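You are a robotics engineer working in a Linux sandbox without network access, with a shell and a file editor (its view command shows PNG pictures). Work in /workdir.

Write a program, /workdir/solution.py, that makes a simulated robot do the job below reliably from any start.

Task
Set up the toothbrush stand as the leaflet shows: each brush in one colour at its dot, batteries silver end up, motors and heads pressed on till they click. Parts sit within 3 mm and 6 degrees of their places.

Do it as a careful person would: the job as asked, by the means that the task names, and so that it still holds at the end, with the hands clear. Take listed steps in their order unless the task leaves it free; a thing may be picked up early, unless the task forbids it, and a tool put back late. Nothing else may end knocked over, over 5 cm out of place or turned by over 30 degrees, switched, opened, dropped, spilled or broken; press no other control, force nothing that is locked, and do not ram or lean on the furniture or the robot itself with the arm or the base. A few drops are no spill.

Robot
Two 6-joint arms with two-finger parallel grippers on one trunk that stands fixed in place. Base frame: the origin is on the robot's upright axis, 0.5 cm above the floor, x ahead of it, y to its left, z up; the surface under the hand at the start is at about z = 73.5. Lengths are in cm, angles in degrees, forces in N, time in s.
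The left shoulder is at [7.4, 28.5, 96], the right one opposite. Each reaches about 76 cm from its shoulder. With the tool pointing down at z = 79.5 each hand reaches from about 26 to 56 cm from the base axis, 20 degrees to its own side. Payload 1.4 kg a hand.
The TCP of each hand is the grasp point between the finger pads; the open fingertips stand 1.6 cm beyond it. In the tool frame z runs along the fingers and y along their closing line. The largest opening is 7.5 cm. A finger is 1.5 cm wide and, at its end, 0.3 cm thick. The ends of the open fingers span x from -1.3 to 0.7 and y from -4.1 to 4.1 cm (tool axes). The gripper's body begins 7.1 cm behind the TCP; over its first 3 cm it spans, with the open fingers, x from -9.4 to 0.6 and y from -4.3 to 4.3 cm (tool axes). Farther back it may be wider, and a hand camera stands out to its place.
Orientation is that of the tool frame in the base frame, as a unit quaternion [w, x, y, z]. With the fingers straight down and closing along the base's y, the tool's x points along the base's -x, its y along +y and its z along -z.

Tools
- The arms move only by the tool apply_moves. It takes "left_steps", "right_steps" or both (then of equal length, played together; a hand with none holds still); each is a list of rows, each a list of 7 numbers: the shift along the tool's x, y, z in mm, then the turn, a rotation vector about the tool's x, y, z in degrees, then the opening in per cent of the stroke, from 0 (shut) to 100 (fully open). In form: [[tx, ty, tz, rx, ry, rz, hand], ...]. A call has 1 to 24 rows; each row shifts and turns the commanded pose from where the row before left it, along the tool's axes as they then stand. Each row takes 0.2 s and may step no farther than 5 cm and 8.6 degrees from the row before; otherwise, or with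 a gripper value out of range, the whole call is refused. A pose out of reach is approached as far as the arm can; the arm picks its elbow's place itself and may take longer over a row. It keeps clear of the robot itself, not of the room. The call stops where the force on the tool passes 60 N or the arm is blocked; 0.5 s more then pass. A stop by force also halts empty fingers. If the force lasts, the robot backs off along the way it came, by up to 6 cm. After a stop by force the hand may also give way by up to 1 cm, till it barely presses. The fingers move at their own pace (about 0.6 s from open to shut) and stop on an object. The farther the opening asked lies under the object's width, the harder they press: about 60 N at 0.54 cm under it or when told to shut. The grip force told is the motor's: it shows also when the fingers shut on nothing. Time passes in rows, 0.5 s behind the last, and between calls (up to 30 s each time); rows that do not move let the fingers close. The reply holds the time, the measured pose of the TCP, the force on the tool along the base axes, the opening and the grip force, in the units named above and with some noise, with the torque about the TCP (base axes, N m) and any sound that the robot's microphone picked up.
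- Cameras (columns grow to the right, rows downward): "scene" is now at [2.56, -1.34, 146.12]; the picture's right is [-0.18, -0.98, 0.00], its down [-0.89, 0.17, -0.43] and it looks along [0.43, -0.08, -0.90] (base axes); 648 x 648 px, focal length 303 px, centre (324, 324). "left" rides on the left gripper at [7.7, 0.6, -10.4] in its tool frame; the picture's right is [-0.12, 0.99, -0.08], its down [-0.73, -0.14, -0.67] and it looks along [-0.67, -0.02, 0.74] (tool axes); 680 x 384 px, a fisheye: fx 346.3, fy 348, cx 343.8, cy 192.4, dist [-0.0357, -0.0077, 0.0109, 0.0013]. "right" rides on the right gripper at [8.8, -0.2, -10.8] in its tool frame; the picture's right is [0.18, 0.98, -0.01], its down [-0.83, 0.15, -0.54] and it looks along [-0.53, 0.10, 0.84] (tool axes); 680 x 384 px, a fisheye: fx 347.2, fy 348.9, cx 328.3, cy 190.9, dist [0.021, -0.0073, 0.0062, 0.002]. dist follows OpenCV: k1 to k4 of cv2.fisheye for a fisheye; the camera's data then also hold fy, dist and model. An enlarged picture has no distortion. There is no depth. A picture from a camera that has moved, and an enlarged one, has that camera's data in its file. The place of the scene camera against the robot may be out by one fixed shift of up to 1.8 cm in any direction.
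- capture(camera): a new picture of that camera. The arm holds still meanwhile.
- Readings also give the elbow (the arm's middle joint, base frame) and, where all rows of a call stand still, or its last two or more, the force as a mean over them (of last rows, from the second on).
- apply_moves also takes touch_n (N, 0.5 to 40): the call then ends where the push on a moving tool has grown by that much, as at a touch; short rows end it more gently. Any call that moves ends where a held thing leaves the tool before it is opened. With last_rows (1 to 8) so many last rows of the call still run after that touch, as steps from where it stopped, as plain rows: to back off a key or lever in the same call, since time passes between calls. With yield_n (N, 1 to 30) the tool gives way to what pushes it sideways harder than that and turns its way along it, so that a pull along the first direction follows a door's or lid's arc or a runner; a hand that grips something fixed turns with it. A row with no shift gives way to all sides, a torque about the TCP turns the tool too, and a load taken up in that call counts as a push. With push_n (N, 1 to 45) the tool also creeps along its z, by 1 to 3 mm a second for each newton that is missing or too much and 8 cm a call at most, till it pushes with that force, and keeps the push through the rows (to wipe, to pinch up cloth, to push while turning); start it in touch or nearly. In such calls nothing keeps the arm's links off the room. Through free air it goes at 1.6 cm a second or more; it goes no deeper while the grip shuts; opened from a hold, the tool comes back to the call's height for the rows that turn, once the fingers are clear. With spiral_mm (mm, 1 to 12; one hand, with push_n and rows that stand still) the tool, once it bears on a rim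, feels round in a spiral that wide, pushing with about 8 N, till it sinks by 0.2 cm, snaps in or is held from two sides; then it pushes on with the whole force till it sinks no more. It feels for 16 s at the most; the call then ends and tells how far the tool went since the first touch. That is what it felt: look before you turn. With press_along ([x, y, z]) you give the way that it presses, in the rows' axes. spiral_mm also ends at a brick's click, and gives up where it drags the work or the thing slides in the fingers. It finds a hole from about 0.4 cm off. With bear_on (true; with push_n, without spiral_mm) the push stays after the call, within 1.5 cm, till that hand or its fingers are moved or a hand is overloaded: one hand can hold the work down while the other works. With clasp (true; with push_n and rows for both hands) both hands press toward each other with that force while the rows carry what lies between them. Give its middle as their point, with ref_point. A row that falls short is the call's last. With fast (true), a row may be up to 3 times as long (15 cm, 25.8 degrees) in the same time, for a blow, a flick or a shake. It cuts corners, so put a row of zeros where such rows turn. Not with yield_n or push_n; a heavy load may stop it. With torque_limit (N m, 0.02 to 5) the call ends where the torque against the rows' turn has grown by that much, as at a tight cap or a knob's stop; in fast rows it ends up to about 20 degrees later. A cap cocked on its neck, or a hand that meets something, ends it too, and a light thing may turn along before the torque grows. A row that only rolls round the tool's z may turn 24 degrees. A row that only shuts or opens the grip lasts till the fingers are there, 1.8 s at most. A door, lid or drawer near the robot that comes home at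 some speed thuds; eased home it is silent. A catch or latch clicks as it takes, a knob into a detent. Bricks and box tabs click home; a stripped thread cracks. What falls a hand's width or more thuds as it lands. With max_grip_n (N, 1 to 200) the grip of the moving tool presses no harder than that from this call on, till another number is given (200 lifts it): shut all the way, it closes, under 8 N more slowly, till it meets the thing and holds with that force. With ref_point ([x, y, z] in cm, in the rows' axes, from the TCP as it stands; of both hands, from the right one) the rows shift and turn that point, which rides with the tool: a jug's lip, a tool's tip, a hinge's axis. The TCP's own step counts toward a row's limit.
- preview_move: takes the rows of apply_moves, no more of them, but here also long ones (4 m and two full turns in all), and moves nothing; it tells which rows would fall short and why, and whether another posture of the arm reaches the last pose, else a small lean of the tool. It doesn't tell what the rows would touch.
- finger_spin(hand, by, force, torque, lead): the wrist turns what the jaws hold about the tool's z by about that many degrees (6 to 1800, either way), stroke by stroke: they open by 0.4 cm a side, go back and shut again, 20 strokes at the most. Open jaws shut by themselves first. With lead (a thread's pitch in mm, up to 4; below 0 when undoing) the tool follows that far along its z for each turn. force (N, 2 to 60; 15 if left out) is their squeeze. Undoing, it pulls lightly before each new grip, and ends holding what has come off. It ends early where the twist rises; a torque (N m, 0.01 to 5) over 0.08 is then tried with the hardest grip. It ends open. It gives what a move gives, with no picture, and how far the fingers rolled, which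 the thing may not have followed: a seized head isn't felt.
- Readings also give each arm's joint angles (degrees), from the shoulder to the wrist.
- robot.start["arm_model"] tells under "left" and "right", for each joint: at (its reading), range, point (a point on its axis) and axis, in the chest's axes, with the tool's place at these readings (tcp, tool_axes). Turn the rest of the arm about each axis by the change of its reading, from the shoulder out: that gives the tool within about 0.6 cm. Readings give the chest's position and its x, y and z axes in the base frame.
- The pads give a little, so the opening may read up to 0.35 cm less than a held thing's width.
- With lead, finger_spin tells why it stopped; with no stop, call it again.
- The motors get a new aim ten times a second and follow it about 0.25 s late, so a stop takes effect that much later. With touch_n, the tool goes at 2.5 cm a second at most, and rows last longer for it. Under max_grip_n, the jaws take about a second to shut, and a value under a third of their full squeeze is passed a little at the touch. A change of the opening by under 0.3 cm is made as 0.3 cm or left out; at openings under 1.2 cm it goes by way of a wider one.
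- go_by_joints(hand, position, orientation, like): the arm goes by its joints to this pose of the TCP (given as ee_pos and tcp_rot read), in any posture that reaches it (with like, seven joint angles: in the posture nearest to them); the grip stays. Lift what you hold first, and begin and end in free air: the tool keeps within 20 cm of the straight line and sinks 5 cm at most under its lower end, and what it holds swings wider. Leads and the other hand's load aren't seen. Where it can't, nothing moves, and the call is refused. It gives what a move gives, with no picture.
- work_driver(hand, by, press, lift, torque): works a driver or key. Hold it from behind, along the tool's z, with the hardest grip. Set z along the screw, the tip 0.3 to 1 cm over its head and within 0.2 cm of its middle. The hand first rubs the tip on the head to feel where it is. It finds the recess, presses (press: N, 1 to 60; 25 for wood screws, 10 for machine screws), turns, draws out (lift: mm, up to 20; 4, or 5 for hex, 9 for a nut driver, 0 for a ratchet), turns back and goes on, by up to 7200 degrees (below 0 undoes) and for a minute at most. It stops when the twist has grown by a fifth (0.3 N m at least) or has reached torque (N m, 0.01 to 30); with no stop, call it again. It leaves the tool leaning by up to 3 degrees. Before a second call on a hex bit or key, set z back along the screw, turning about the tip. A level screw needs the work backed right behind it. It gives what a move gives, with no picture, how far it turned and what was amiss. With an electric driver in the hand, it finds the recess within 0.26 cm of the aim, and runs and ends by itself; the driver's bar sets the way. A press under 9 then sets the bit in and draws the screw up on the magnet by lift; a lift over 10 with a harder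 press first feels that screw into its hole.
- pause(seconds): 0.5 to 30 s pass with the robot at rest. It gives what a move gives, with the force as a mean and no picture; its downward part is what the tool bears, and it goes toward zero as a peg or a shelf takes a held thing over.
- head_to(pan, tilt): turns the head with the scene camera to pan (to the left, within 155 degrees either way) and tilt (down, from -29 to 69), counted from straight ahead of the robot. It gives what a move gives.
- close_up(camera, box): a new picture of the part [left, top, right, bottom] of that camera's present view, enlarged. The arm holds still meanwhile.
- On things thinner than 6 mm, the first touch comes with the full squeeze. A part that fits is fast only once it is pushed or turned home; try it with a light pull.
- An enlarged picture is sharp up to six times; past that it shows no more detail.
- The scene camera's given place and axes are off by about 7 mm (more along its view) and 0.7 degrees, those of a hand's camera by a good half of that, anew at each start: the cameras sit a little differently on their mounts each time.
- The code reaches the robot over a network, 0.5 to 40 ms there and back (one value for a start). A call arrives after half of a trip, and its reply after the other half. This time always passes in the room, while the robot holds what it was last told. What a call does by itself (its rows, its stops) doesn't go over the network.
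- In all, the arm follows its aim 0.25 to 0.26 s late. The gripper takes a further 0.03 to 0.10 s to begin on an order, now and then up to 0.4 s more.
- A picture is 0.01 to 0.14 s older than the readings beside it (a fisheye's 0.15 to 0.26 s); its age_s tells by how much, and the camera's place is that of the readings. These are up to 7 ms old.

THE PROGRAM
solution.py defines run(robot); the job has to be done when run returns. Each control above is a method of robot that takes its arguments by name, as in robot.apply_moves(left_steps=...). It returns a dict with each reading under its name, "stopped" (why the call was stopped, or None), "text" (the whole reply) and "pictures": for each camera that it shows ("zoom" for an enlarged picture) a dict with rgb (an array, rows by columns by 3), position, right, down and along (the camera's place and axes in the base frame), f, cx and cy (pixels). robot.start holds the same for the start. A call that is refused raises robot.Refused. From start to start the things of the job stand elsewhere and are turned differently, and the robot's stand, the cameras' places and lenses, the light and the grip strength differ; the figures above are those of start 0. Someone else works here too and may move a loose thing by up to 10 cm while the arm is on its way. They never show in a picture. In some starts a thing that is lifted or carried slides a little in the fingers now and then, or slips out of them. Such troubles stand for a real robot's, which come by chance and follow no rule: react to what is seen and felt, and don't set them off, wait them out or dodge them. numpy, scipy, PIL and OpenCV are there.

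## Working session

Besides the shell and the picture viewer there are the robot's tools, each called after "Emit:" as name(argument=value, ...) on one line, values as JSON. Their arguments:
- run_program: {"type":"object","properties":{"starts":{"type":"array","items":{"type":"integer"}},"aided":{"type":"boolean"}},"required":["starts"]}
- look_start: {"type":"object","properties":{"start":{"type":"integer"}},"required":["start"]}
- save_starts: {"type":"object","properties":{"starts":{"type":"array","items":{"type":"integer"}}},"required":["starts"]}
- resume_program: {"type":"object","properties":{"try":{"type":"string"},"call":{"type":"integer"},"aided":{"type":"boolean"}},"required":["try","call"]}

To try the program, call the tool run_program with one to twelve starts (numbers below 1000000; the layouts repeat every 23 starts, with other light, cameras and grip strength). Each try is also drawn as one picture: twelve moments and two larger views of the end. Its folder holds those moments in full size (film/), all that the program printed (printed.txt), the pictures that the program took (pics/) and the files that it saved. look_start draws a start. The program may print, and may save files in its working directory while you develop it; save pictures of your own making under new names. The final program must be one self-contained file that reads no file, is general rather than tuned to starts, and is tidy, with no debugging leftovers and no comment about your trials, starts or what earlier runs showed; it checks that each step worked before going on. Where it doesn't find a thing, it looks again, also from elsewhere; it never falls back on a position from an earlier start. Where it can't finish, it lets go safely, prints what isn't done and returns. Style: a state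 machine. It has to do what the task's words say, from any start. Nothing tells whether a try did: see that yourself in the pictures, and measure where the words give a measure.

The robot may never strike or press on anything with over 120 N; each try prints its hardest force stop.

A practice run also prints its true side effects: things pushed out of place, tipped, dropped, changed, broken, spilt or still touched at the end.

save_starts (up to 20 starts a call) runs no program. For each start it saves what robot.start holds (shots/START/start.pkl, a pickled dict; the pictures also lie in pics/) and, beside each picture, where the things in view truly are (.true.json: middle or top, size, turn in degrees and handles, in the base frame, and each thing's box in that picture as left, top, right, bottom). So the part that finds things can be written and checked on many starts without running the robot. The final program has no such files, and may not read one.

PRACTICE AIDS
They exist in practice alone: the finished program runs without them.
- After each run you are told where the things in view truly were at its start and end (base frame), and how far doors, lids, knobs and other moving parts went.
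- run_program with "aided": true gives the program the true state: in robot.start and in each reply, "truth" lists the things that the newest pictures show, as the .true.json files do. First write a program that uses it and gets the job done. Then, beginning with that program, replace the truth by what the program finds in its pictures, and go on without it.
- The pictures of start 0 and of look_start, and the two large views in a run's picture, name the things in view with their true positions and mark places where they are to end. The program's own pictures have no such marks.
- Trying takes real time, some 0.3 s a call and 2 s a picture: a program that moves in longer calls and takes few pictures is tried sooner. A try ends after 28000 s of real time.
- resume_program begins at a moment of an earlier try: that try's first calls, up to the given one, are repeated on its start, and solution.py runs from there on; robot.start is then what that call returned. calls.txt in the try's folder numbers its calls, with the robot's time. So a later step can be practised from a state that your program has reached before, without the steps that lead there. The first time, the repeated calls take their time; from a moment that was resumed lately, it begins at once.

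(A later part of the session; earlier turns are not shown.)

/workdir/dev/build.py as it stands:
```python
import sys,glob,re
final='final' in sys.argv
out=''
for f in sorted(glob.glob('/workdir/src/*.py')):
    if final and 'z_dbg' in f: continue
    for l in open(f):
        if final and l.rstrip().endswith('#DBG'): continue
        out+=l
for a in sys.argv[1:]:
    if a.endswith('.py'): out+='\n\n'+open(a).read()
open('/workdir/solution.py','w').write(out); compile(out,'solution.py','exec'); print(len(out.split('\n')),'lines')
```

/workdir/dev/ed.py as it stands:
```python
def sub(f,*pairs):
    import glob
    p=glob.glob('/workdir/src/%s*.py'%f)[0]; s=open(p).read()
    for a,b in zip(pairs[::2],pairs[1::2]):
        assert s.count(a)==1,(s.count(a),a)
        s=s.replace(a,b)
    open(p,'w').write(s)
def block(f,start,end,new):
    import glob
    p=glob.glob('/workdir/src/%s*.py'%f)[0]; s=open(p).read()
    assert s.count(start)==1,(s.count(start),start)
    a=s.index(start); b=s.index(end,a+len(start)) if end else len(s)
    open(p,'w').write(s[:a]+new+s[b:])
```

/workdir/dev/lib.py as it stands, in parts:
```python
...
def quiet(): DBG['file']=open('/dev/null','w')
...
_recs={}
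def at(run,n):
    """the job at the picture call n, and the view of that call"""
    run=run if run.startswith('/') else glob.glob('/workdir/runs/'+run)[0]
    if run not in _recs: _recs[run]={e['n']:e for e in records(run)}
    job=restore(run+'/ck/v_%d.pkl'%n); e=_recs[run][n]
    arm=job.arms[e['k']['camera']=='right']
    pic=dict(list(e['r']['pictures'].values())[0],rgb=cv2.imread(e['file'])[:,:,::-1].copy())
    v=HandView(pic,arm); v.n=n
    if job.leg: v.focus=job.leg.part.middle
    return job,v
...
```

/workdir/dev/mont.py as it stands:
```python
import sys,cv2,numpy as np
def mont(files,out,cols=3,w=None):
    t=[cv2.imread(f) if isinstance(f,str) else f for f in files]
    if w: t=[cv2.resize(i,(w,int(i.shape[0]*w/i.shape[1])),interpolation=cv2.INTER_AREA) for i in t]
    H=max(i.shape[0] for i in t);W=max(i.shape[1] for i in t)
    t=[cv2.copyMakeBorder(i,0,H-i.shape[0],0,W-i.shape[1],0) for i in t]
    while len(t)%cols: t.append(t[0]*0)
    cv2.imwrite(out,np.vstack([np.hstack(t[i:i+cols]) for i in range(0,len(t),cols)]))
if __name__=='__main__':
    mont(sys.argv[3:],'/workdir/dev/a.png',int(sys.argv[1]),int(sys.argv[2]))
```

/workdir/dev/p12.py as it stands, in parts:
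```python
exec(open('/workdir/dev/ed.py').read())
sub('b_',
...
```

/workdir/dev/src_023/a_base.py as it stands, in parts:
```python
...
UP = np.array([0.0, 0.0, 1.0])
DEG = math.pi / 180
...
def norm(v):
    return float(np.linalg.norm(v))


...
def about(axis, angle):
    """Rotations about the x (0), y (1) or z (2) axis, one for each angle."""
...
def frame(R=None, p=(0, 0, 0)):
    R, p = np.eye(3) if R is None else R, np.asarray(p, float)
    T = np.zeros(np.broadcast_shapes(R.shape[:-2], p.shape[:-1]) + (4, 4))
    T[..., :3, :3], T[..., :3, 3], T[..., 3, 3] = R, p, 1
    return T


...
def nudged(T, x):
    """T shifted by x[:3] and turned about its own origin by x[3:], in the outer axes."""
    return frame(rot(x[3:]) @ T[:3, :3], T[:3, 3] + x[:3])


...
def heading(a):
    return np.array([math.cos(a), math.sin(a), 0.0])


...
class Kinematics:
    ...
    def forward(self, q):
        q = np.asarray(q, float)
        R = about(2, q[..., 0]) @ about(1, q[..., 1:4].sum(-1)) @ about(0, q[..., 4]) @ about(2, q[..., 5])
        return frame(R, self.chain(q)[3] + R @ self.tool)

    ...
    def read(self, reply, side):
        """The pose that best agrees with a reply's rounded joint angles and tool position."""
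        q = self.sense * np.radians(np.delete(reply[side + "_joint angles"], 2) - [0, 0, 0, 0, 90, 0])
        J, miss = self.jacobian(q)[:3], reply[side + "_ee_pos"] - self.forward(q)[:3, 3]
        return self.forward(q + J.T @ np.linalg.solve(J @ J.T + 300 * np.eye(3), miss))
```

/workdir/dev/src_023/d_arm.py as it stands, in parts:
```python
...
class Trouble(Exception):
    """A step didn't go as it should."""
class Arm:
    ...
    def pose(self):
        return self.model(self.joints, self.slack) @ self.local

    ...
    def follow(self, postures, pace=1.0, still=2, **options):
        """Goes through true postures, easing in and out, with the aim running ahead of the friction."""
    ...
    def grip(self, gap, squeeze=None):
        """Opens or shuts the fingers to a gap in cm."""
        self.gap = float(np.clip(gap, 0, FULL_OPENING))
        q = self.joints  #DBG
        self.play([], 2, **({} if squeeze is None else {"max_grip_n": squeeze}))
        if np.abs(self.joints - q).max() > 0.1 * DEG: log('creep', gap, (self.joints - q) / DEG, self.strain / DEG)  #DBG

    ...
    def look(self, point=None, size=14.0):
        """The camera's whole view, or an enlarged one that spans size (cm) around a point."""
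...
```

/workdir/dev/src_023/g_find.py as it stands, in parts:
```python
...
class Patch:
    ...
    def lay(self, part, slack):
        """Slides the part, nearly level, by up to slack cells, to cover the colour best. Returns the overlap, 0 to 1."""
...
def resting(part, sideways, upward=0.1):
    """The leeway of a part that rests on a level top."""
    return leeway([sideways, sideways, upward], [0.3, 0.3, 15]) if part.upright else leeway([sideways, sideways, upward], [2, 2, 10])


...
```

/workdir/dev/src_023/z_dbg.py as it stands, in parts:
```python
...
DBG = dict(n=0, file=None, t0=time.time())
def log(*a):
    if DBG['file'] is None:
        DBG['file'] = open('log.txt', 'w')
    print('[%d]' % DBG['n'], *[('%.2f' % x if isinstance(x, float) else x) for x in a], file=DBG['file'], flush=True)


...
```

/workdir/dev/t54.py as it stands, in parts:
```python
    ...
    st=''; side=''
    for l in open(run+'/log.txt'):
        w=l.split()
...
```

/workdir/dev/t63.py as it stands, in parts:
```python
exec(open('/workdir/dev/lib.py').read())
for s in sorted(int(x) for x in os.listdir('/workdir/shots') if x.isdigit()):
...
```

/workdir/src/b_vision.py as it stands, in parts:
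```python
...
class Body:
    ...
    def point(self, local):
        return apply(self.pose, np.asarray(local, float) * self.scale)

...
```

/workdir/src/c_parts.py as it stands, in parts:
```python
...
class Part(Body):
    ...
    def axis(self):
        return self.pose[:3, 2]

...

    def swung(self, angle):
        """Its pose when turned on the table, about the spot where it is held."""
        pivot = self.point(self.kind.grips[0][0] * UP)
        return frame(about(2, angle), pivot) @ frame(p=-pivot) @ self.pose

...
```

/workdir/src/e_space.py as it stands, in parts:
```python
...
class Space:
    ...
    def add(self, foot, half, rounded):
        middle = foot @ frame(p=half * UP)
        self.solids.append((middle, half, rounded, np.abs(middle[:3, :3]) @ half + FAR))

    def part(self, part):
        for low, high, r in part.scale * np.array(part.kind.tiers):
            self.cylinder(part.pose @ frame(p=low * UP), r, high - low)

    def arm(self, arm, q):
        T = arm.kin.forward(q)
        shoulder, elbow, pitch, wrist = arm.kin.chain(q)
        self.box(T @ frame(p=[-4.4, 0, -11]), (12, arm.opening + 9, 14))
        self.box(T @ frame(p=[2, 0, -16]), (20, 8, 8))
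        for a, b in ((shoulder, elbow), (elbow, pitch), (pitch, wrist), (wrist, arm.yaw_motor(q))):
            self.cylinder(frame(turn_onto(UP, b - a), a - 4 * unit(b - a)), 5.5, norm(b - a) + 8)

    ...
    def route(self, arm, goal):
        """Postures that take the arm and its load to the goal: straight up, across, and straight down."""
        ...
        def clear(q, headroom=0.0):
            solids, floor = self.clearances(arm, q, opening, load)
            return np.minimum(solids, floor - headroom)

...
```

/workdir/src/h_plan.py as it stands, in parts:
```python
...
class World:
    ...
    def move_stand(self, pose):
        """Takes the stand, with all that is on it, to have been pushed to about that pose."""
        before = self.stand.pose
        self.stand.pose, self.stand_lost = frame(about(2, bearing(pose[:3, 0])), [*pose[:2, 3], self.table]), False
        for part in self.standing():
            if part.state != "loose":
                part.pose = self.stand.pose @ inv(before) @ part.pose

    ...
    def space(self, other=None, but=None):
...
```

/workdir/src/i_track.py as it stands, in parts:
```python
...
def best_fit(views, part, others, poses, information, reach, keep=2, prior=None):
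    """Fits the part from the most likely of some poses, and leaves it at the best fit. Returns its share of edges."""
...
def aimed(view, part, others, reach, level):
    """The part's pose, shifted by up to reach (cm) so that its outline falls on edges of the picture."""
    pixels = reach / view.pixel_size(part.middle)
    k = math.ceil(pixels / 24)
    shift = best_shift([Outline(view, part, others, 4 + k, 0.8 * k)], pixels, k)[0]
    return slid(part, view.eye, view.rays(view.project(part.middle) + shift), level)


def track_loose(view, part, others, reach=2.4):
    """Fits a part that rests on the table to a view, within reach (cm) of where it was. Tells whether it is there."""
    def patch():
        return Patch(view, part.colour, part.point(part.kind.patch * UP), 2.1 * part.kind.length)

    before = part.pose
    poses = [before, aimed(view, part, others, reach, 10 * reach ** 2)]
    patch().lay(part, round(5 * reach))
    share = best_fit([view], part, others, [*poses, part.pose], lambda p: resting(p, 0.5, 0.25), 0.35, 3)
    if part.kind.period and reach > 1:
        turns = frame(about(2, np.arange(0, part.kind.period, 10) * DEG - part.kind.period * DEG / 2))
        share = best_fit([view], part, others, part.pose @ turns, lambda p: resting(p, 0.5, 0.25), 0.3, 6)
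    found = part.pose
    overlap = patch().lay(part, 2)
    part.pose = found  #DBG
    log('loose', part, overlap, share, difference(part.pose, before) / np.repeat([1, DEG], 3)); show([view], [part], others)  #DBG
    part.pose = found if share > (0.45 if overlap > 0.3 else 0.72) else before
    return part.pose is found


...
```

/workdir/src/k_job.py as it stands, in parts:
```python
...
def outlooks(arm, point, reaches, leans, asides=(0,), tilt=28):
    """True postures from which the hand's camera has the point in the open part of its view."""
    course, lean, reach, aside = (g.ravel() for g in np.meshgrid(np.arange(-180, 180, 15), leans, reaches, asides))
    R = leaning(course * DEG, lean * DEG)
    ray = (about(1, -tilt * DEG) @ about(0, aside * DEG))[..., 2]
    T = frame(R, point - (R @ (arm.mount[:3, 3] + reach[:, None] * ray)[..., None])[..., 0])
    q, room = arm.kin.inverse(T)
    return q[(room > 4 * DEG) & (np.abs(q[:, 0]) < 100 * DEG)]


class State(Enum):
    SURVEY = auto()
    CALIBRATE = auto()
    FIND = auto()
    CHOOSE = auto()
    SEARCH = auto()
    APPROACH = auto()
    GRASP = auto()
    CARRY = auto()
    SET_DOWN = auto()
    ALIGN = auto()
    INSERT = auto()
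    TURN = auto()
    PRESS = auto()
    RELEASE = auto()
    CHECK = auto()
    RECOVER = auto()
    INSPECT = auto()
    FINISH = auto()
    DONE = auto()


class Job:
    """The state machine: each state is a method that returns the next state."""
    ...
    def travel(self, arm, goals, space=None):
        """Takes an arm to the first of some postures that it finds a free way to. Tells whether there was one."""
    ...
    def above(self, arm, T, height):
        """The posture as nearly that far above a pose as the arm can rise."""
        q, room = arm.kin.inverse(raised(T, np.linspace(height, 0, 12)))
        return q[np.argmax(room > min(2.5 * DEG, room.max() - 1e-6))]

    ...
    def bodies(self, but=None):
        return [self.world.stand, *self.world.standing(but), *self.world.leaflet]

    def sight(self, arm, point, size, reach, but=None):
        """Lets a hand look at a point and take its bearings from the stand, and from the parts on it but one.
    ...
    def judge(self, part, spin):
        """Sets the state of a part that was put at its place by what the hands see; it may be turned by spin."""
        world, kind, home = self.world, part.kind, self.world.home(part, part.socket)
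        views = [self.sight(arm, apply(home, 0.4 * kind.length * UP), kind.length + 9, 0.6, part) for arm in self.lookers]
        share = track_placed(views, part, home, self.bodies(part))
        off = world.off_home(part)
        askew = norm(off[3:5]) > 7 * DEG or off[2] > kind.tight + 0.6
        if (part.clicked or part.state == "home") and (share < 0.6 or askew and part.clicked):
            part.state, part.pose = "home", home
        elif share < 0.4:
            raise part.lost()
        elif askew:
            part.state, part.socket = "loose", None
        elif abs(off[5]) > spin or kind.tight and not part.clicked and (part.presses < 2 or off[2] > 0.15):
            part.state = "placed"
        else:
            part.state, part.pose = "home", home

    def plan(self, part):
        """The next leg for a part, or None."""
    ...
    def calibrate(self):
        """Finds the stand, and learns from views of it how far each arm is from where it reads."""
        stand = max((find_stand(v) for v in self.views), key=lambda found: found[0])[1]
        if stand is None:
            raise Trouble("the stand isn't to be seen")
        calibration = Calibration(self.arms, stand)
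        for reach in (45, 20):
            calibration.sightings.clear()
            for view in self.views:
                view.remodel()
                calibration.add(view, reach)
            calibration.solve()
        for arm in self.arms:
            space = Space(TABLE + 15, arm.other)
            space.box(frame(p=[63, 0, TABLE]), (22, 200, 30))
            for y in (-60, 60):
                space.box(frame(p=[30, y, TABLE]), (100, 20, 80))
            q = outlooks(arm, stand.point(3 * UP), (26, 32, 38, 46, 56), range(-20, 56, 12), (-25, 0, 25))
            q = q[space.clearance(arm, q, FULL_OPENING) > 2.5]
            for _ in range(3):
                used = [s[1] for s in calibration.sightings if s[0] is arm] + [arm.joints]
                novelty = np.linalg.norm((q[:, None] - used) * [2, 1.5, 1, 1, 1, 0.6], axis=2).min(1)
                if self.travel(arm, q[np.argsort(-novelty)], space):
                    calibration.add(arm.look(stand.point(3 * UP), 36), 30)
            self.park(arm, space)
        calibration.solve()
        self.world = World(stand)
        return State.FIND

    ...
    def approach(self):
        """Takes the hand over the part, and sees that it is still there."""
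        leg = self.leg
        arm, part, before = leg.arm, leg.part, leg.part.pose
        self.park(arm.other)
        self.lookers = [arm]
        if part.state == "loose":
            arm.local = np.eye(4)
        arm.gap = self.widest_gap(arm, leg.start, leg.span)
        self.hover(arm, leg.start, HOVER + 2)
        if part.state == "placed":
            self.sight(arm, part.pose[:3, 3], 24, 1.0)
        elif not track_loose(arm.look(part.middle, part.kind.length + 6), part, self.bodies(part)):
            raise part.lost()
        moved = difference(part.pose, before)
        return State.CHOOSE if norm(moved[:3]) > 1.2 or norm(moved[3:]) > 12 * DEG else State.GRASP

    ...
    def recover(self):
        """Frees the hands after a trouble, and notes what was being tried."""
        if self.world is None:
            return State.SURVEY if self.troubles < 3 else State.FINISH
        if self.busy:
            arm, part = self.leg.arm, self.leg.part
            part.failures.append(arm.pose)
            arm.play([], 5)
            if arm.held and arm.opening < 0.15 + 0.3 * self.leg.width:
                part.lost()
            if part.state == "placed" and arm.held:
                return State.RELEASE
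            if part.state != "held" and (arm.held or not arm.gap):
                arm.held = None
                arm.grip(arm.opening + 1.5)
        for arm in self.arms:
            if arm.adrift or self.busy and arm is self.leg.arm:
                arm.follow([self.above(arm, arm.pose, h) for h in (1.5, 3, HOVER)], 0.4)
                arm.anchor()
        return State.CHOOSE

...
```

View /workdir/dev/a.png

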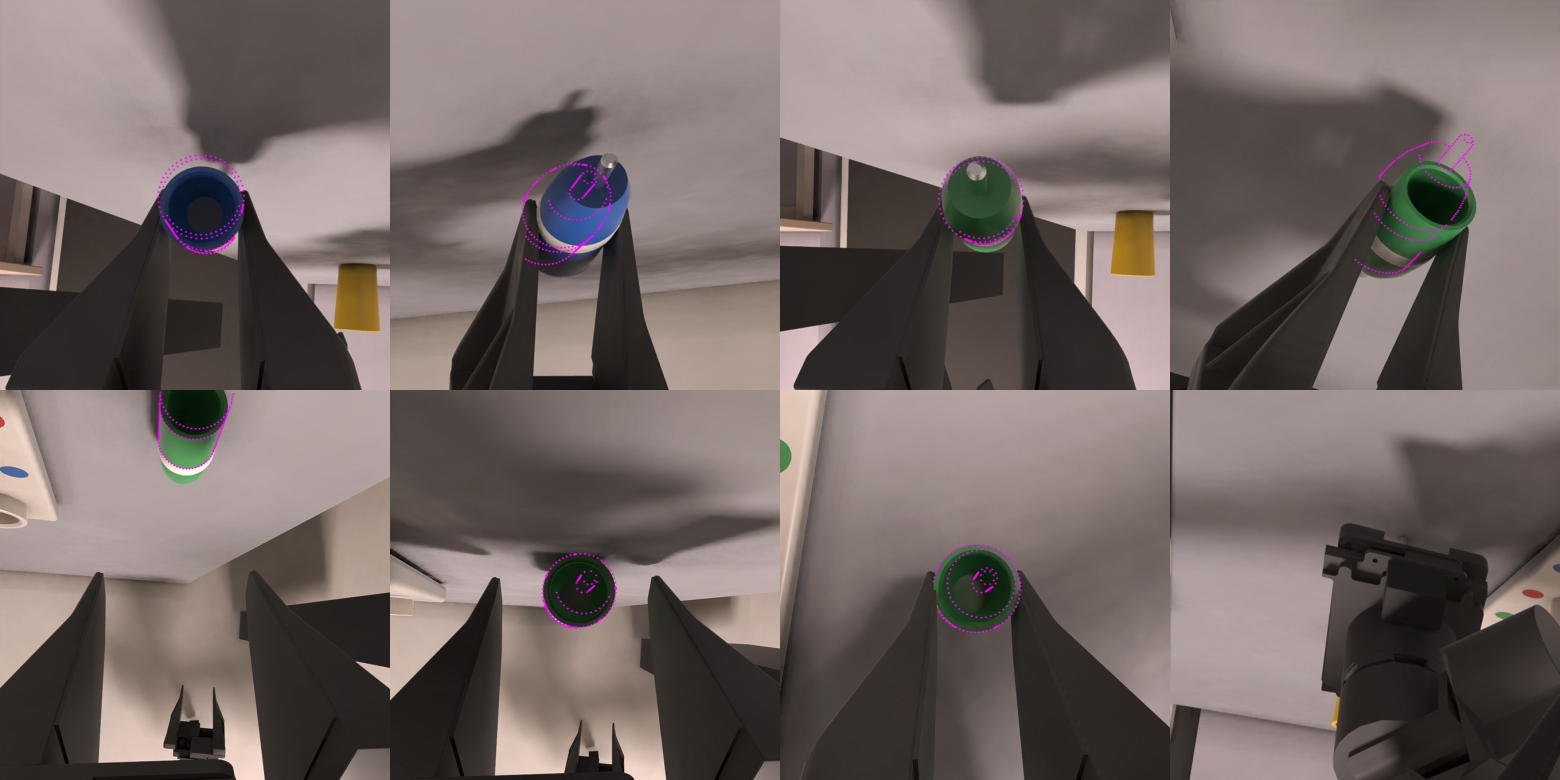

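```bash
cd /workdir && cat > dev/p13.py <<'E'
exec(open('/workdir/dev/ed.py').read())
sub('c_','''    def swung(self, angle):
        """Its pose when turned on the table, about the spot where it is held."""
        pivot = self.point(self.kind.grips[0][0] * UP)
''','''    def swung(self, angle, height=None):
        """Its pose when turned on the table about a spot on its axis, or else the one where it is held."""
        pivot = self.point((height or self.kind.grips[0][0]) * UP)
''')
sub('i_','''    before = part.pose
    poses = [before, aimed(view, part, others, reach, 10 * reach ** 2)]
    patch().lay(part, round(5 * reach))
    share = best_fit([view], part, others, [*poses, part.pose], lambda p: resting(p, 0.5, 0.25), 0.35, 3)
    if part.kind.period and reach > 1:
        turns = frame(about(2, np.arange(0, part.kind.period, 10) * DEG - part.kind.period * DEG / 2))
        share = best_fit([view], part, others, part.pose @ turns, lambda p: resting(p, 0.5, 0.25), 0.3, 6)
    found = part.pose
    overlap''','''    def fitted(pose, doubt):
        part.pose = pose
        poses = [pose, aimed(view, part, others, reach, 10 * reach ** 2)]
        patch().lay(part, round(5 * reach))
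        share = best_fit([view], part, others, [*poses, part.pose], lambda p: resting(p, 0.5, 0.25), 0.35, 3)
        if part.kind.period and reach > 1:
            turns = frame(about(2, np.arange(0, part.kind.period, 10) * DEG - part.kind.period * DEG / 2))
            share = best_fit([view], part, others, part.pose @ turns, lambda p: resting(p, 0.5, 0.25), 0.3, 6)
        return share - doubt, part.pose

    before, end_for_end = part.pose, part.swung(math.pi, part.kind.patch)
    fits = [fitted(before, 0)]
    if fits[0][0] < 0.88 and reach > 1 and not part.upright:
        fits.append(fitted(end_for_end, 0.1))
        log('ends', fits[0][0], fits[1][0] + 0.1)  #DBG
    share, found = max(fits, key=lambda fit: fit[0])
    part.pose = found
    overlap''')
sub('k_','''            self.sight(arm, part.pose[:3, 3], 24, 1.0)
''','''            self.sight(arm, part.pose[:3, 3], 24, 1.0)
            if part.clicked and self.judge(part, 3.5 * DEG) != "placed":
                return State.CHOOSE
''','''        """Sets the state of a part that was put at its place by what the hands see; it may be turned by spin."""''',
'''        """Sets and returns the state of a part at its place by what the hands see; it may be turned by spin."""''',
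'''            part.state = "placed"
        else:
            part.state, part.pose = "home", home
''','''            part.state = "placed"
        else:
            part.state, part.pose = "home", home
        return part.state
''','return q[(room > 4 * DEG) &','return q[(room > 6 * DEG) &',
'''                if self.travel(arm, q[np.argsort(-novelty)], space):
                    calibration.add(arm.look(stand.point(3 * UP), 36), 30)
''','''                with contextlib.suppress(Trouble):
                    if self.travel(arm, q[np.argsort(-novelty)], space):
                        calibration.add(arm.look(stand.point(3 * UP), 36), 30)
''','return State.SURVEY if self.troubles < 3 else','return State.SURVEY if self.troubles < 5 else')
E
python3 dev/p13.py && cat > dev/t64.py <<'E'
exec(open('/workdir/dev/lib.py').read())
quiet(); res=[]
for run in sorted(glob.glob('/workdir/runs/'+sys.argv[1])):
    L=open(run+'/log.txt').read().splitlines(); st=''
    for l in L:
        if '] == ' in l: st=l.split()[2]
        if '] loose ' in l and st in('APPROACH','CHECK'):
            n=int(l[1:l.index(']')]); job,v=at(run,n); p=job.leg.part
            if p.upright: continue
            P=p.pose; out=[]
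            for flip in (0,1):
                p.pose=P; p.pose=p.swung(flip*math.pi,p.kind.patch); ok=track_loose(v,p,job.bodies(p)); out.append((ok,p.axis@P[:3,2]>0))
            res.append([o[1] for o in out])
            if out!=[(True,True)]*2: print(run[-12:],n,st,p,out,l[l.index('loose'):][:32])
    _recs.clear()
print(len(res),np.mean(res,0))
E
python3 dev/t64.py '02[34]*' | cut -c1-150; grep -E "^\[(5[0-9][0-9]|6[0-2][0-9])\]" runs/024_start28/log.txt | grep "poised\|seen at\|leg\|watch\|poise 7" | cut -c1-110 | head -40
```

```text
/024_start40 578 APPROACH green motor [(True, np.False_), (True, np.False_)] loose green motor 0.46 0.61 [-1.
/024_start40 617 CHECK green motor [(True, np.False_), (True, np.False_)] loose green motor 0.85 0.52 [ 0.
/024_start40 622 APPROACH green motor [(True, np.False_), (True, np.False_)] loose green motor 0.68 0.77 [-0.
100 [0.97 0.97]
[504] leg green motor left cost 1.81 g 10.00 0.70 skew 0.00 2 [38.41  9.69 81.95]
[520] watch 2 0.75 0.93 24.00
[529] poised [-0.17 -0.2 ] 0.89 tilt [-0.98  1.29]
[534] poised [-0.01  0.09] 0.89 tilt [-1.46  0.49]
[538] poised [-0.02 -0.09] 0.90 tilt [-1.33  0.93]
[544] poised [0.08 0.06] 0.89 tilt [-1.61  0.53]
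[550] seen at [ 0.05  0.02 -0.01] False
[556] poised [-0.08 -0.05] 0.50 tilt [-0.8   0.66]
[563] poised [ 0.07 -0.08] 0.50 tilt [-1.08  0.72]
[568] poised [-0.1  -0.04] 0.49 tilt [-0.71  0.64]
[572] poised [ 0.06 -0.01] 0.50 tilt [-1.09  0.54]
[578] seen at [ 0.04 -0.01 -0.03] False
[583] watch 2 0.75 0.93 32.00
[590] poised [0.02 0.09] 0.73 tilt [-0.81  0.75]
[595] poised [-0.06 -0.09] 0.74 tilt [-0.61  1.25]
[599] poised [0.04 0.  ] 0.74 tilt [-0.84  1.  ]
[605] seen at [ 0.06 -0.08 -0.  ] False
[611] poised [-0.06  0.05] 0.30 tilt [-0.26  0.29]
[617] poised [-0.01 -0.02] 0.30 tilt [-0.38  0.52]
[620] seen at [-0.07  0.11 -0.59] True
```

```bash
cd /workdir && sed -i '/^MOST_TROUBLES = 12  #DBG/d' src/k_job.py && cat > dev/x.py <<'E'
import os
_start = int(os.getcwd().split('start')[-1]) if 'start' in os.getcwd() else 0
_rng = np.random.default_rng(_start)
_todo = [['handle', 'head'], ['battery', 'tube'], ['motor', 'beaker', 'STAND'], ['head', 'battery', 'STAND']][_start % 4]
_hover, _choose = Job.hover, Job.choose


def hover(self, arm, T, height):
    if arm.held and arm.held.kind.name in _todo and self.leg.socket is not None and (_rng.random() < 0.5 or arm.held.colour not in ('red', 'blue')):
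        _todo.remove(arm.held.kind.name)
        path = self.world.space(arm.other).route(arm, self.above(arm, T, height))
        if path is not None:
            path = np.vstack([np.linspace(a, b, 6) for a, b in zip([arm.posture, *path], path)])
            xy = arm.kin.forward(path)[:, :2, 3]
            gone = np.r_[0, np.cumsum(np.linalg.norm(np.diff(xy, axis=0), axis=1))]
            arm.follow(path[:1 + np.argmax(gone >= _rng.uniform(0, 0.8) * gone[-1])], 0.8, 0)
            log('INJECT drop', arm.held, arm.held.pose[:3, 3])
            arm.grip(arm.opening + 1); arm.grip(0)
            raise Trouble('injected drop')
    _hover(self, arm, T, height)


def choose(self):
    if 'STAND' in _todo and self.leg and self.leg.part.state == 'home' and _rng.random() < 0.15:
        _todo.remove('STAND')
        x = np.r_[_rng.uniform(3, 8) * heading(_rng.uniform(0, 6.3)), 0, 0, _rng.uniform(-8, 8) * DEG]
        log('INJECT stand', x)
        self.world.move_stand(nudged(self.world.stand.pose, x))
    return _choose(self)


Job.hover, Job.choose = hover, choose
E
python3 dev/build.py dev/x.py
```

```text
2882 lines
```

Emit:
run_program(starts=[100,101,102,103,104,105,106,107], aided=true)

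```text
start 100: the program ran to its end; ended at 1810 s after 1140 calls; force stops 0; side effects: none; picture: runs/028_start100/film.png
truly, at the start (base frame, cm): toothbrush stand middle [38.4, -2.0, 76.1], turned -90.0 degrees; blue brush handle middle [54.8, 11.2, 77.5], turned 77.0 degrees; battery middle [62.9, -10.0, 76.5], turned -19.0 degrees; red brush handle middle [40.0, 35.6, 77.5], turned 34.0 degrees; battery middle [50.3, -6.7, 76.5], turned 165.0 degrees; green brush handle middle [34.1, 24.8, 77.5], turned -114.0 degrees; battery middle [35.5, -22.6, 76.5], turned -86.0 degrees; yellow rinsing beaker middle [73.6, -31.6, 78.1], turned -157.0 degrees; teal toothpaste tube middle [57.4, -2.2, 79.6], turned 80.0 degrees; blue brush motor middle [50.0, 42.1, 75.3], turned -128.0 degrees; blue brush head middle [57.1, -26.7, 77.8], turned -98.0 degrees; red brush motor middle [47.8, 29.9, 75.3], turned 143.0 degrees; red brush head middle [60.1, -32.2, 77.8], turned -71.0 degrees; green brush motor middle [45.5, 18.2, 75.3], turned -119.0 degrees; green brush head middle [57.8, -23.7, 77.8], turned -95.0 degrees; spares holder middle [56.1, -27.3, 75.1], turned -86.0 degrees
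truly, at the end (base frame, cm): toothbrush stand middle [38.4, -2.0, 76.1], turned -90.0 degrees; blue brush handle middle [38.6, 2.3, 79.0], turned 58.0 degrees; battery middle [38.6, -3.1, 81.2], turned -7.0 degrees; red brush handle middle [38.6, -3.1, 79.0], turned 22.0 degrees; battery middle [38.6, -8.4, 81.2], turned -106.0 degrees; green brush handle middle [38.6, -8.4, 79.0], turned 59.0 degrees; yellow rinsing beaker middle [38.7, 8.7, 79.7], turned -105.0 degrees; teal toothpaste tube middle [38.5, -13.6, 81.1], turned 88.0 degrees; blue brush motor middle [38.6, 2.3, 84.9], turned 31.0 degrees; blue brush head middle [38.5, 2.3, 89.8], turned -91.0 degrees; red brush motor middle [38.6, -3.1, 84.9], turned 32.0 degrees; red brush head middle [38.4, -3.1, 89.8], turned -91.0 degrees; green brush motor middle [38.6, -8.4, 84.9], turned -67.0 degrees; green brush head middle [38.5, -8.4, 89.8], turned -91.0 degrees; spares holder middle [56.1, -27.3, 75.1], turned -86.0 degrees
carry: injected drop
carry: injected drop
check: the green head isn't where it was
grasp: the green head isn't where it was
approach: the beaker isn't where it was
approach: the arm fell short
recover: the arm fell short
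recover: the arm fell short
recover: the arm fell short
recover: the arm fell short
recover: the arm fell short
recover: the arm fell short
recover: the arm fell short
recover: the arm fell short
recover: the arm fell short
The stand is set up.

start 101: the program ran to its end; ended at 2742 s after 1616 calls; force stops 0; side effects: none; picture: runs/028_start101/film.png
truly, at the start (base frame, cm): toothbrush stand middle [31.2, 4.9, 75.6], turned -102.0 degrees; blue brush handle middle [52.3, 25.6, 77.0], turned 165.0 degrees; battery middle [50.2, -56.0, 76.0], turned 96.0 degrees; red brush handle middle [46.4, 21.5, 77.0], turned 29.0 degrees; battery middle [46.7, -21.2, 76.0], turned 17.0 degrees; green brush handle middle [46.4, 33.7, 77.0], turned 163.0 degrees; battery middle [60.9, -33.9, 76.0], turned 58.0 degrees; yellow rinsing beaker middle [20.5, -27.2, 77.7], turned 106.0 degrees; teal toothpaste tube middle [27.8, -16.9, 79.1], turned 159.0 degrees; blue brush motor middle [42.5, -0.6, 74.9], turned 28.0 degrees; blue brush head middle [39.2, -38.7, 77.4], turned -115.0 degrees; red brush motor middle [42.0, 14.4, 74.9], turned 82.0 degrees; red brush head middle [38.1, -43.0, 77.4], turned -122.0 degrees; green brush motor middle [48.2, 8.5, 74.9], turned 179.0 degrees; green brush head middle [35.6, -45.8, 77.4], turned -115.0 degrees; spares holder middle [35.0, -41.1, 74.7], turned -132.0 degrees
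truly, at the end (base frame, cm): toothbrush stand middle [31.1, 4.9, 75.6], turned -102.0 degrees; blue brush handle middle [32.2, 9.0, 78.5], turned 122.0 degrees; battery middle [31.1, 3.8, 80.7], turned -176.0 degrees; red brush handle middle [31.1, 3.7, 78.5], turned 25.0 degrees; battery middle [30.1, -1.4, 80.7], turned -93.0 degrees; green brush handle middle [30.1, -1.4, 78.5], turned 154.0 degrees; yellow rinsing beaker middle [20.5, -27.2, 77.7], turned 106.0 degrees; teal toothpaste tube middle [27.8, -16.9, 79.1], turned 159.0 degrees; blue brush motor middle [32.2, 9.0, 84.3], turned -83.0 degrees; blue brush head middle [32.1, 9.0, 89.2], turned -102.0 degrees; red brush motor middle [31.1, 3.7, 84.3], turned 20.0 degrees; red brush head middle [31.0, 3.8, 89.2], turned -101.0 degrees; green brush motor middle [30.1, -1.4, 84.3], turned 17.0 degrees; green brush head middle [44.7, -15.8, 75.1], turned 23.0 degrees; spares holder middle [45.7, -13.4, 74.7], turned -138.0 degrees
carry: injected drop
approach: the green head isn't where it was
grasp: the fingers don't get around the green head
grasp: the fingers don't get around the green head
grasp: the fingers don't get around the green head
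grasp: the fingers don't get around the green head
grasp: the fingers don't get around the green head
grasp: the fingers don't get around the green head
grasp: the fingers don't get around the green head
grasp: the fingers don't get around the green head
grasp: the fingers don't get around the green head
grasp: the fingers don't get around the green head
grasp: the fingers don't get around the green head
grasp: the green head isn't where it was
grasp: the fingers don't get around the green head
carry: the green head isn't in the fingers as it should be
grasp: the fingers don't get around the green head
Not done: green head, tube, beaker

start 102: the program ran to its end; ended at 1255 s after 825 calls; force stops 0; side effects: none; picture: runs/028_start102/film.png
truly, at the start (base frame, cm): toothbrush stand middle [39.2, 10.1, 75.1], turned -85.0 degrees; blue brush handle middle [26.8, 37.9, 76.5], turned 23.0 degrees; battery middle [45.5, -30.7, 75.5], turned 51.0 degrees; red brush handle middle [54.4, 42.9, 76.5], turned -155.0 degrees; battery middle [42.9, -35.4, 75.5], turned 43.0 degrees; green brush handle middle [52.3, 3.8, 76.5], turned -76.0 degrees; battery middle [62.8, -25.2, 75.5], turned -41.0 degrees; yellow rinsing beaker middle [25.4, -3.3, 77.2], turned 4.0 degrees; teal toothpaste tube middle [33.9, -18.7, 78.6], turned -173.0 degrees; blue brush motor middle [37.5, 30.5, 74.4], turned -88.0 degrees; blue brush head middle [53.3, -16.3, 76.9], turned -109.0 degrees; red brush motor middle [51.3, 14.8, 74.4], turned 73.0 degrees; red brush head middle [51.9, -20.3, 76.9], turned -109.0 degrees; green brush motor middle [45.8, 44.2, 76.5], turned -102.0 degrees; green brush head middle [54.7, -12.2, 76.9], turned -109.0 degrees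; toothbrush leaflet middle [71.0, 10.1, 87.5], turned -88.0 degrees
truly, at the end (base frame, cm): toothbrush stand middle [39.2, 10.1, 75.1], turned -85.0 degrees; blue brush handle middle [39.0, 14.4, 78.0], turned -76.0 degrees; red brush handle middle [39.5, 9.0, 78.0], turned -169.0 degrees; green brush handle middle [40.0, 3.7, 78.0], turned -81.0 degrees; yellow rinsing beaker middle [25.4, -3.3, 77.2], turned 4.0 degrees; teal toothpaste tube middle [33.9, -18.7, 78.6], turned -173.0 degrees; blue brush motor middle [39.0, 14.4, 83.9], turned 164.0 degrees; blue brush head middle [53.3, -16.3, 76.9], turned -109.0 degrees; red brush motor middle [39.5, 8.9, 84.0], turned 142.0 degrees; red brush head middle [51.9, -20.3, 76.9], turned -109.0 degrees; green brush motor middle [40.0, 3.7, 83.9], turned -155.0 degrees; green brush head middle [54.7, -12.2, 76.9], turned -109.0 degrees; spares holder middle [50.8, -15.4, 74.2], turned -109.0 degrees
carry: injected drop
Not done: blue head, red motor, red head, green head, tube, beaker

start 103: the program ran to its end; ended at 1819 s after 1134 calls; force stops 0; side effects: none; picture: runs/028_start103/film.png
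truly, at the start (base frame, cm): toothbrush stand middle [41.1, -8.2, 76.7], turned -20.0 degrees; blue brush handle middle [54.6, 25.6, 78.1], turned 24.0 degrees; battery middle [35.4, -36.0, 77.1], turned 90.0 degrees; red brush handle middle [41.0, 23.4, 78.1], turned 21.0 degrees; battery middle [31.5, -52.8, 77.1], turned 115.0 degrees; green brush handle middle [48.1, 14.6, 78.1], turned 60.0 degrees; battery middle [26.0, -60.7, 77.1], turned 21.0 degrees; yellow rinsing beaker middle [30.9, -39.6, 78.8], turned -105.0 degrees; teal toothpaste tube middle [41.8, -29.3, 80.2], turned -10.0 degrees; blue brush motor middle [65.8, 5.2, 76.0], turned -55.0 degrees; blue brush head middle [41.8, -53.6, 78.5], turned -109.0 degrees; red brush motor middle [66.2, 12.5, 76.0], turned -47.0 degrees; red brush head middle [47.4, -51.5, 78.5], turned -104.0 degrees; green brush motor middle [46.1, 8.9, 76.0], turned 117.0 degrees; green brush head middle [45.3, -46.4, 78.5], turned -130.0 degrees; spares holder middle [43.6, -49.8, 75.8], turned -117.0 degrees
truly, at the end (base frame, cm): toothbrush stand middle [42.9, -9.9, 76.7], turned -20.0 degrees; blue brush handle middle [39.0, -8.2, 79.6], turned -24.0 degrees; battery middle [49.0, -11.9, 81.8], turned 26.0 degrees; red brush handle middle [44.0, -10.0, 79.6], turned -5.0 degrees; battery middle [44.0, -10.0, 81.8], turned -112.0 degrees; green brush handle middle [49.0, -11.9, 79.6], turned 9.0 degrees; battery middle [38.9, -8.3, 81.8], turned 171.0 degrees; yellow rinsing beaker middle [33.1, -6.1, 80.3], turned 75.0 degrees; teal toothpaste tube middle [53.8, -13.7, 81.7], turned -20.0 degrees; blue brush motor middle [39.0, -8.2, 85.4], turned 98.0 degrees; blue brush head middle [38.9, -8.4, 90.3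], turned -19.0 degrees; red brush motor middle [44.0, -10.0, 85.4], turned 62.0 degrees; red brush head middle [43.9, -10.2, 90.3], turned -20.0 degrees; green brush motor middle [49.0, -11.9, 85.4], turned 22.0 degrees; green brush head middle [48.9, -12.0, 90.3], turned -21.0 degrees; spares holder middle [43.6, -49.8, 75.8], turned -117.0 degrees
insert: the arm fell short
recover: the arm fell short
carry: the stand isn't where it was
carry: injected drop
carry: the stand isn't where it was
carry: the stand isn't where it was
carry: the stand isn't where it was
carry: injected drop
check: the tube isn't home yet
The stand is set up.

start 104: the program ran to its end; ended at 2273 s after 1186 calls; force stops 0; side effects: none; picture: runs/028_start104/film.png
truly, at the start (base frame, cm): toothbrush stand middle [35.5, 21.0, 75.1], turned -67.0 degrees; blue brush handle middle [68.9, 45.2, 76.6], turned 147.0 degrees; battery middle [37.6, -11.0, 75.5], turned -124.0 degrees; red brush handle middle [23.0, 40.4, 76.6], turned 55.0 degrees; battery middle [51.1, 23.6, 75.5], turned -15.0 degrees; green brush handle middle [32.8, -25.6, 76.6], turned -138.0 degrees; battery middle [51.9, 4.7, 75.5], turned 112.0 degrees; yellow rinsing beaker middle [30.4, 48.5, 77.3], turned -9.0 degrees; teal toothpaste tube middle [56.1, 43.5, 78.7], turned 2.0 degrees; blue brush motor middle [53.6, 10.9, 76.6], turned -47.0 degrees; blue brush head middle [55.1, -2.8, 77.0], turned -79.0 degrees; red brush motor middle [22.6, 53.5, 74.4], turned -125.0 degrees; red brush head middle [58.1, -11.1, 77.0], turned -49.0 degrees; green brush motor middle [43.0, 44.9, 74.4], turned -30.0 degrees; green brush head middle [55.3, -6.2, 77.0], turned -72.0 degrees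; spares holder middle [54.8, -9.2, 74.1], turned -68.0 degrees
truly, at the end (base frame, cm): toothbrush stand middle [35.6, 20.6, 75.1], turned -67.0 degrees; blue brush handle middle [34.1, 24.8, 78.1], turned 120.0 degrees; red brush handle middle [36.2, 19.7, 78.1], turned 100.0 degrees; green brush handle middle [38.4, 14.5, 78.1], turned 114.0 degrees; yellow rinsing beaker middle [30.4, 48.5, 77.3], turned -9.0 degrees; teal toothpaste tube middle [56.1, 43.5, 78.7], turned 2.0 degrees; blue brush motor middle [34.1, 24.8, 84.2], turned -23.0 degrees; blue brush head middle [35.3, -17.2, 73.8], turned -1.0 degrees; red brush motor middle [36.2, 19.7, 84.2], turned -48.0 degrees; red brush head middle [36.1, 19.6, 89.3], turned -67.0 degrees; green brush motor middle [38.4, 14.5, 84.2], turned 147.0 degrees; green brush head middle [38.3, 14.5, 89.3], turned -67.0 degrees; bathroom door lever middle [18.7, -62.8, 101.1], turned to -0.0 degrees (shut 0.0, open 40.0); spares holder middle [54.8, -9.2, 74.1], turned -68.0 degrees
truly, parts that move: bathroom door lever turns from 0 (shut) to 40 (open) degrees: -0 at the start, -0 to -0 on the way, -0 at the end
carry: injected drop
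carry: injected drop
Not done: blue head, tube, beaker

start 105: the program ran to its end; ended at 1642 s after 1078 calls; force stops 0; side effects: brushes blue head was dropped, not set down; picture: runs/028_start105/film.png
truly, at the start (base frame, cm): toothbrush stand middle [45.5, 4.6, 75.2], turned -80.0 degrees; blue brush handle middle [46.5, -20.7, 76.6], turned -162.0 degrees; battery middle [40.1, -14.1, 75.6], turned -99.0 degrees; red brush handle middle [31.5, -4.4, 76.6], turned 42.0 degrees; battery middle [39.6, -26.2, 75.6], turned 175.0 degrees; green brush handle middle [46.9, 46.4, 76.6], turned 112.0 degrees; battery middle [49.2, -37.2, 75.6], turned 32.0 degrees; yellow rinsing beaker middle [34.0, 38.9, 77.3], turned -95.0 degrees; teal toothpaste tube middle [69.4, 35.3, 78.8], turned -68.0 degrees; blue brush motor middle [57.1, 18.7, 74.4], turned 82.0 degrees; blue brush head middle [63.1, -20.6, 77.0], turned -91.0 degrees; red brush motor middle [53.7, 31.1, 74.4], turned -12.0 degrees; red brush head middle [61.4, -29.6, 77.0], turned -81.0 degrees; green brush motor middle [60.8, 42.5, 74.4], turned -109.0 degrees; green brush head middle [60.3, -22.2, 77.0], turned -83.0 degrees; spares holder middle [58.9, -23.1, 74.2], turned -101.0 degrees
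truly, at the end (base frame, cm): toothbrush stand middle [45.5, 4.6, 75.2], turned -80.0 degrees; blue brush handle middle [45.0, 9.0, 78.2], turned -126.0 degrees; red brush handle middle [46.0, 3.5, 78.2], turned 33.0 degrees; green brush handle middle [46.9, -2.1, 78.2], turned 84.0 degrees; yellow rinsing beaker middle [34.0, 38.9, 77.3], turned -95.0 degrees; teal toothpaste tube middle [69.4, 35.3, 78.8], turned -68.0 degrees; blue brush motor middle [45.0, 9.0, 84.3], turned 155.0 degrees; blue brush head middle [42.4, 1.5, 75.4], turned 19.0 degrees; red brush motor middle [46.0, 3.5, 84.3], turned 158.0 degrees; red brush head middle [45.9, 3.5, 89.4], turned -80.0 degrees; green brush motor middle [46.9, -2.1, 84.3], turned -161.0 degrees; green brush head middle [46.8, -2.1, 89.4], turned -80.0 degrees; spares holder middle [58.9, -23.1, 74.2], turned -101.0 degrees
truly, parts that move: bathroom door lever turns from 0 (shut) to 40 (open) degrees: -0 at the start, -0 to -0 on the way, -0 at the end
carry: injected drop
approach: the blue motor isn't where it was
insert: the stand has been moved
press: stopped in row 3 (right hand): the arm was blocked; the commanded pose is now the measured one
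check: the blue head isn't where it was
carry: the stand isn't where it was
Not done: blue head, tube, beaker

start 106: the program ran to its end; ended at 1513 s after 1057 calls; force stops 0; side effects: none; picture: runs/028_start106/film.png
truly, at the start (base frame, cm): toothbrush stand middle [40.8, 16.8, 76.7], turned -95.0 degrees; blue brush handle middle [39.8, 44.3, 78.1], turned 174.0 degrees; battery middle [51.2, -5.5, 77.1], turned 152.0 degrees; red brush handle middle [58.3, 19.3, 78.1], turned 138.0 degrees; battery middle [46.7, -20.2, 77.1], turned -102.0 degrees; green brush handle middle [30.9, 41.6, 78.1], turned -161.0 degrees; battery middle [45.3, -0.3, 77.1], turned -80.0 degrees; yellow rinsing beaker middle [40.3, -8.4, 78.8], turned -76.0 degrees; teal toothpaste tube middle [51.7, 18.0, 80.2], turned 168.0 degrees; blue brush motor middle [52.4, 34.7, 78.1], turned -78.0 degrees; blue brush head middle [61.1, -10.5, 78.5], turned -110.0 degrees; red brush motor middle [57.4, 48.7, 75.9], turned -118.0 degrees; red brush head middle [60.7, -15.8, 78.5], turned -66.0 degrees; green brush motor middle [34.4, 36.3, 75.9], turned 15.0 degrees; green brush head middle [61.9, -4.4, 78.5], turned -87.0 degrees; bathroom door lever middle [27.2, -66.2, 102.7], turned to -0.0 degrees (shut 0.0, open 40.0)
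truly, at the end (base frame, cm): toothbrush stand middle [40.7, 16.8, 76.7], turned -95.0 degrees; blue brush handle middle [41.3, 21.2, 79.7], turned 137.0 degrees; red brush handle middle [40.8, 15.7, 79.7], turned 123.0 degrees; green brush handle middle [40.4, 10.1, 79.7], turned 128.0 degrees; yellow rinsing beaker middle [42.0, 27.6, 80.3], turned -149.0 degrees; teal toothpaste tube middle [40.0, 5.1, 81.8], turned 81.0 degrees; blue brush motor middle [41.3, 21.2, 85.6], turned -63.0 degrees; blue brush head middle [41.2, 21.2, 90.6], turned -94.0 degrees; red brush motor middle [40.8, 15.7, 85.6], turned 94.0 degrees; red brush head middle [40.7, 15.7, 90.6], turned -95.0 degrees; green brush motor middle [40.4, 10.1, 85.6], turned 153.0 degrees; green brush head middle [40.3, 10.1, 90.6], turned -96.0 degrees
truly, parts that move: bathroom door lever turns from 0 (shut) to 40 (open) degrees: -0 at the start, -0 to -0 on the way, -0 at the end
carry: the stand isn't where it was
carry: injected drop
carry: injected drop
grasp: the fingers don't get around the beaker
grasp: the fingers don't get around the beaker
The stand is set up.

start 107: the program ran to its end; ended at 1835 s after 1148 calls; force stops 0; side effects: none; picture: runs/028_start107/film.png
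truly, at the start (base frame, cm): toothbrush stand middle [44.7, 0.4, 75.0], turned -100.0 degrees; blue brush handle middle [34.4, -21.9, 76.4], turned 83.0 degrees; battery middle [31.1, -6.8, 75.4], turned 17.0 degrees; red brush handle middle [52.8, 42.2, 76.4], turned 73.0 degrees; battery middle [62.6, -32.3, 75.4], turned -143.0 degrees; green brush handle middle [62.8, 36.4, 76.4], turned -117.0 degrees; battery middle [32.6, -32.3, 75.4], turned -58.0 degrees; yellow rinsing beaker middle [55.5, -0.3, 77.0], turned -27.0 degrees; teal toothpaste tube middle [37.0, -37.7, 78.4], turned -41.0 degrees; blue brush motor middle [58.1, 21.8, 74.3], turned -162.0 degrees; blue brush head middle [57.1, -34.0, 76.7], turned -90.0 degrees; red brush motor middle [46.9, 21.2, 74.3], turned -148.0 degrees; red brush head middle [56.1, -26.4, 76.7], turned -97.0 degrees; green brush motor middle [60.1, 29.1, 74.3], turned -1.0 degrees; green brush head middle [55.7, -29.6, 76.7], turned -74.0 degrees; spares holder middle [53.4, -28.3, 74.0], turned -81.0 degrees
truly, at the end (base frame, cm): toothbrush stand middle [44.6, 0.4, 75.0], turned -100.0 degrees; blue brush handle middle [45.7, 4.4, 77.8], turned 91.0 degrees; battery middle [45.7, 4.4, 80.0], turned 92.0 degrees; red brush handle middle [44.7, -0.8, 77.8], turned 13.0 degrees; green brush handle middle [43.7, -6.0, 77.8], turned -143.0 degrees; battery middle [44.7, -0.8, 80.0], turned 27.0 degrees; yellow rinsing beaker middle [46.7, 10.5, 78.5], turned -69.0 degrees; teal toothpaste tube middle [42.9, -10.9, 79.9], turned 77.0 degrees; blue brush motor middle [45.7, 4.4, 83.6], turned 101.0 degrees; blue brush head middle [45.5, 4.4, 88.4], turned -100.0 degrees; red brush motor middle [44.7, -0.8, 83.6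], turned 50.0 degrees; red brush head middle [44.6, -0.7, 88.4], turned -100.0 degrees; green brush motor middle [43.7, -6.0, 83.6], turned 107.0 degrees; green brush head middle [43.6, -6.0, 88.4], turned -101.0 degrees; spares holder middle [53.4, -28.3, 74.0], turned -81.0 degrees
carry: injected drop
carry: the stand isn't where it was
approach: the red head isn't where it was
carry: injected drop
The stand is set up.
```

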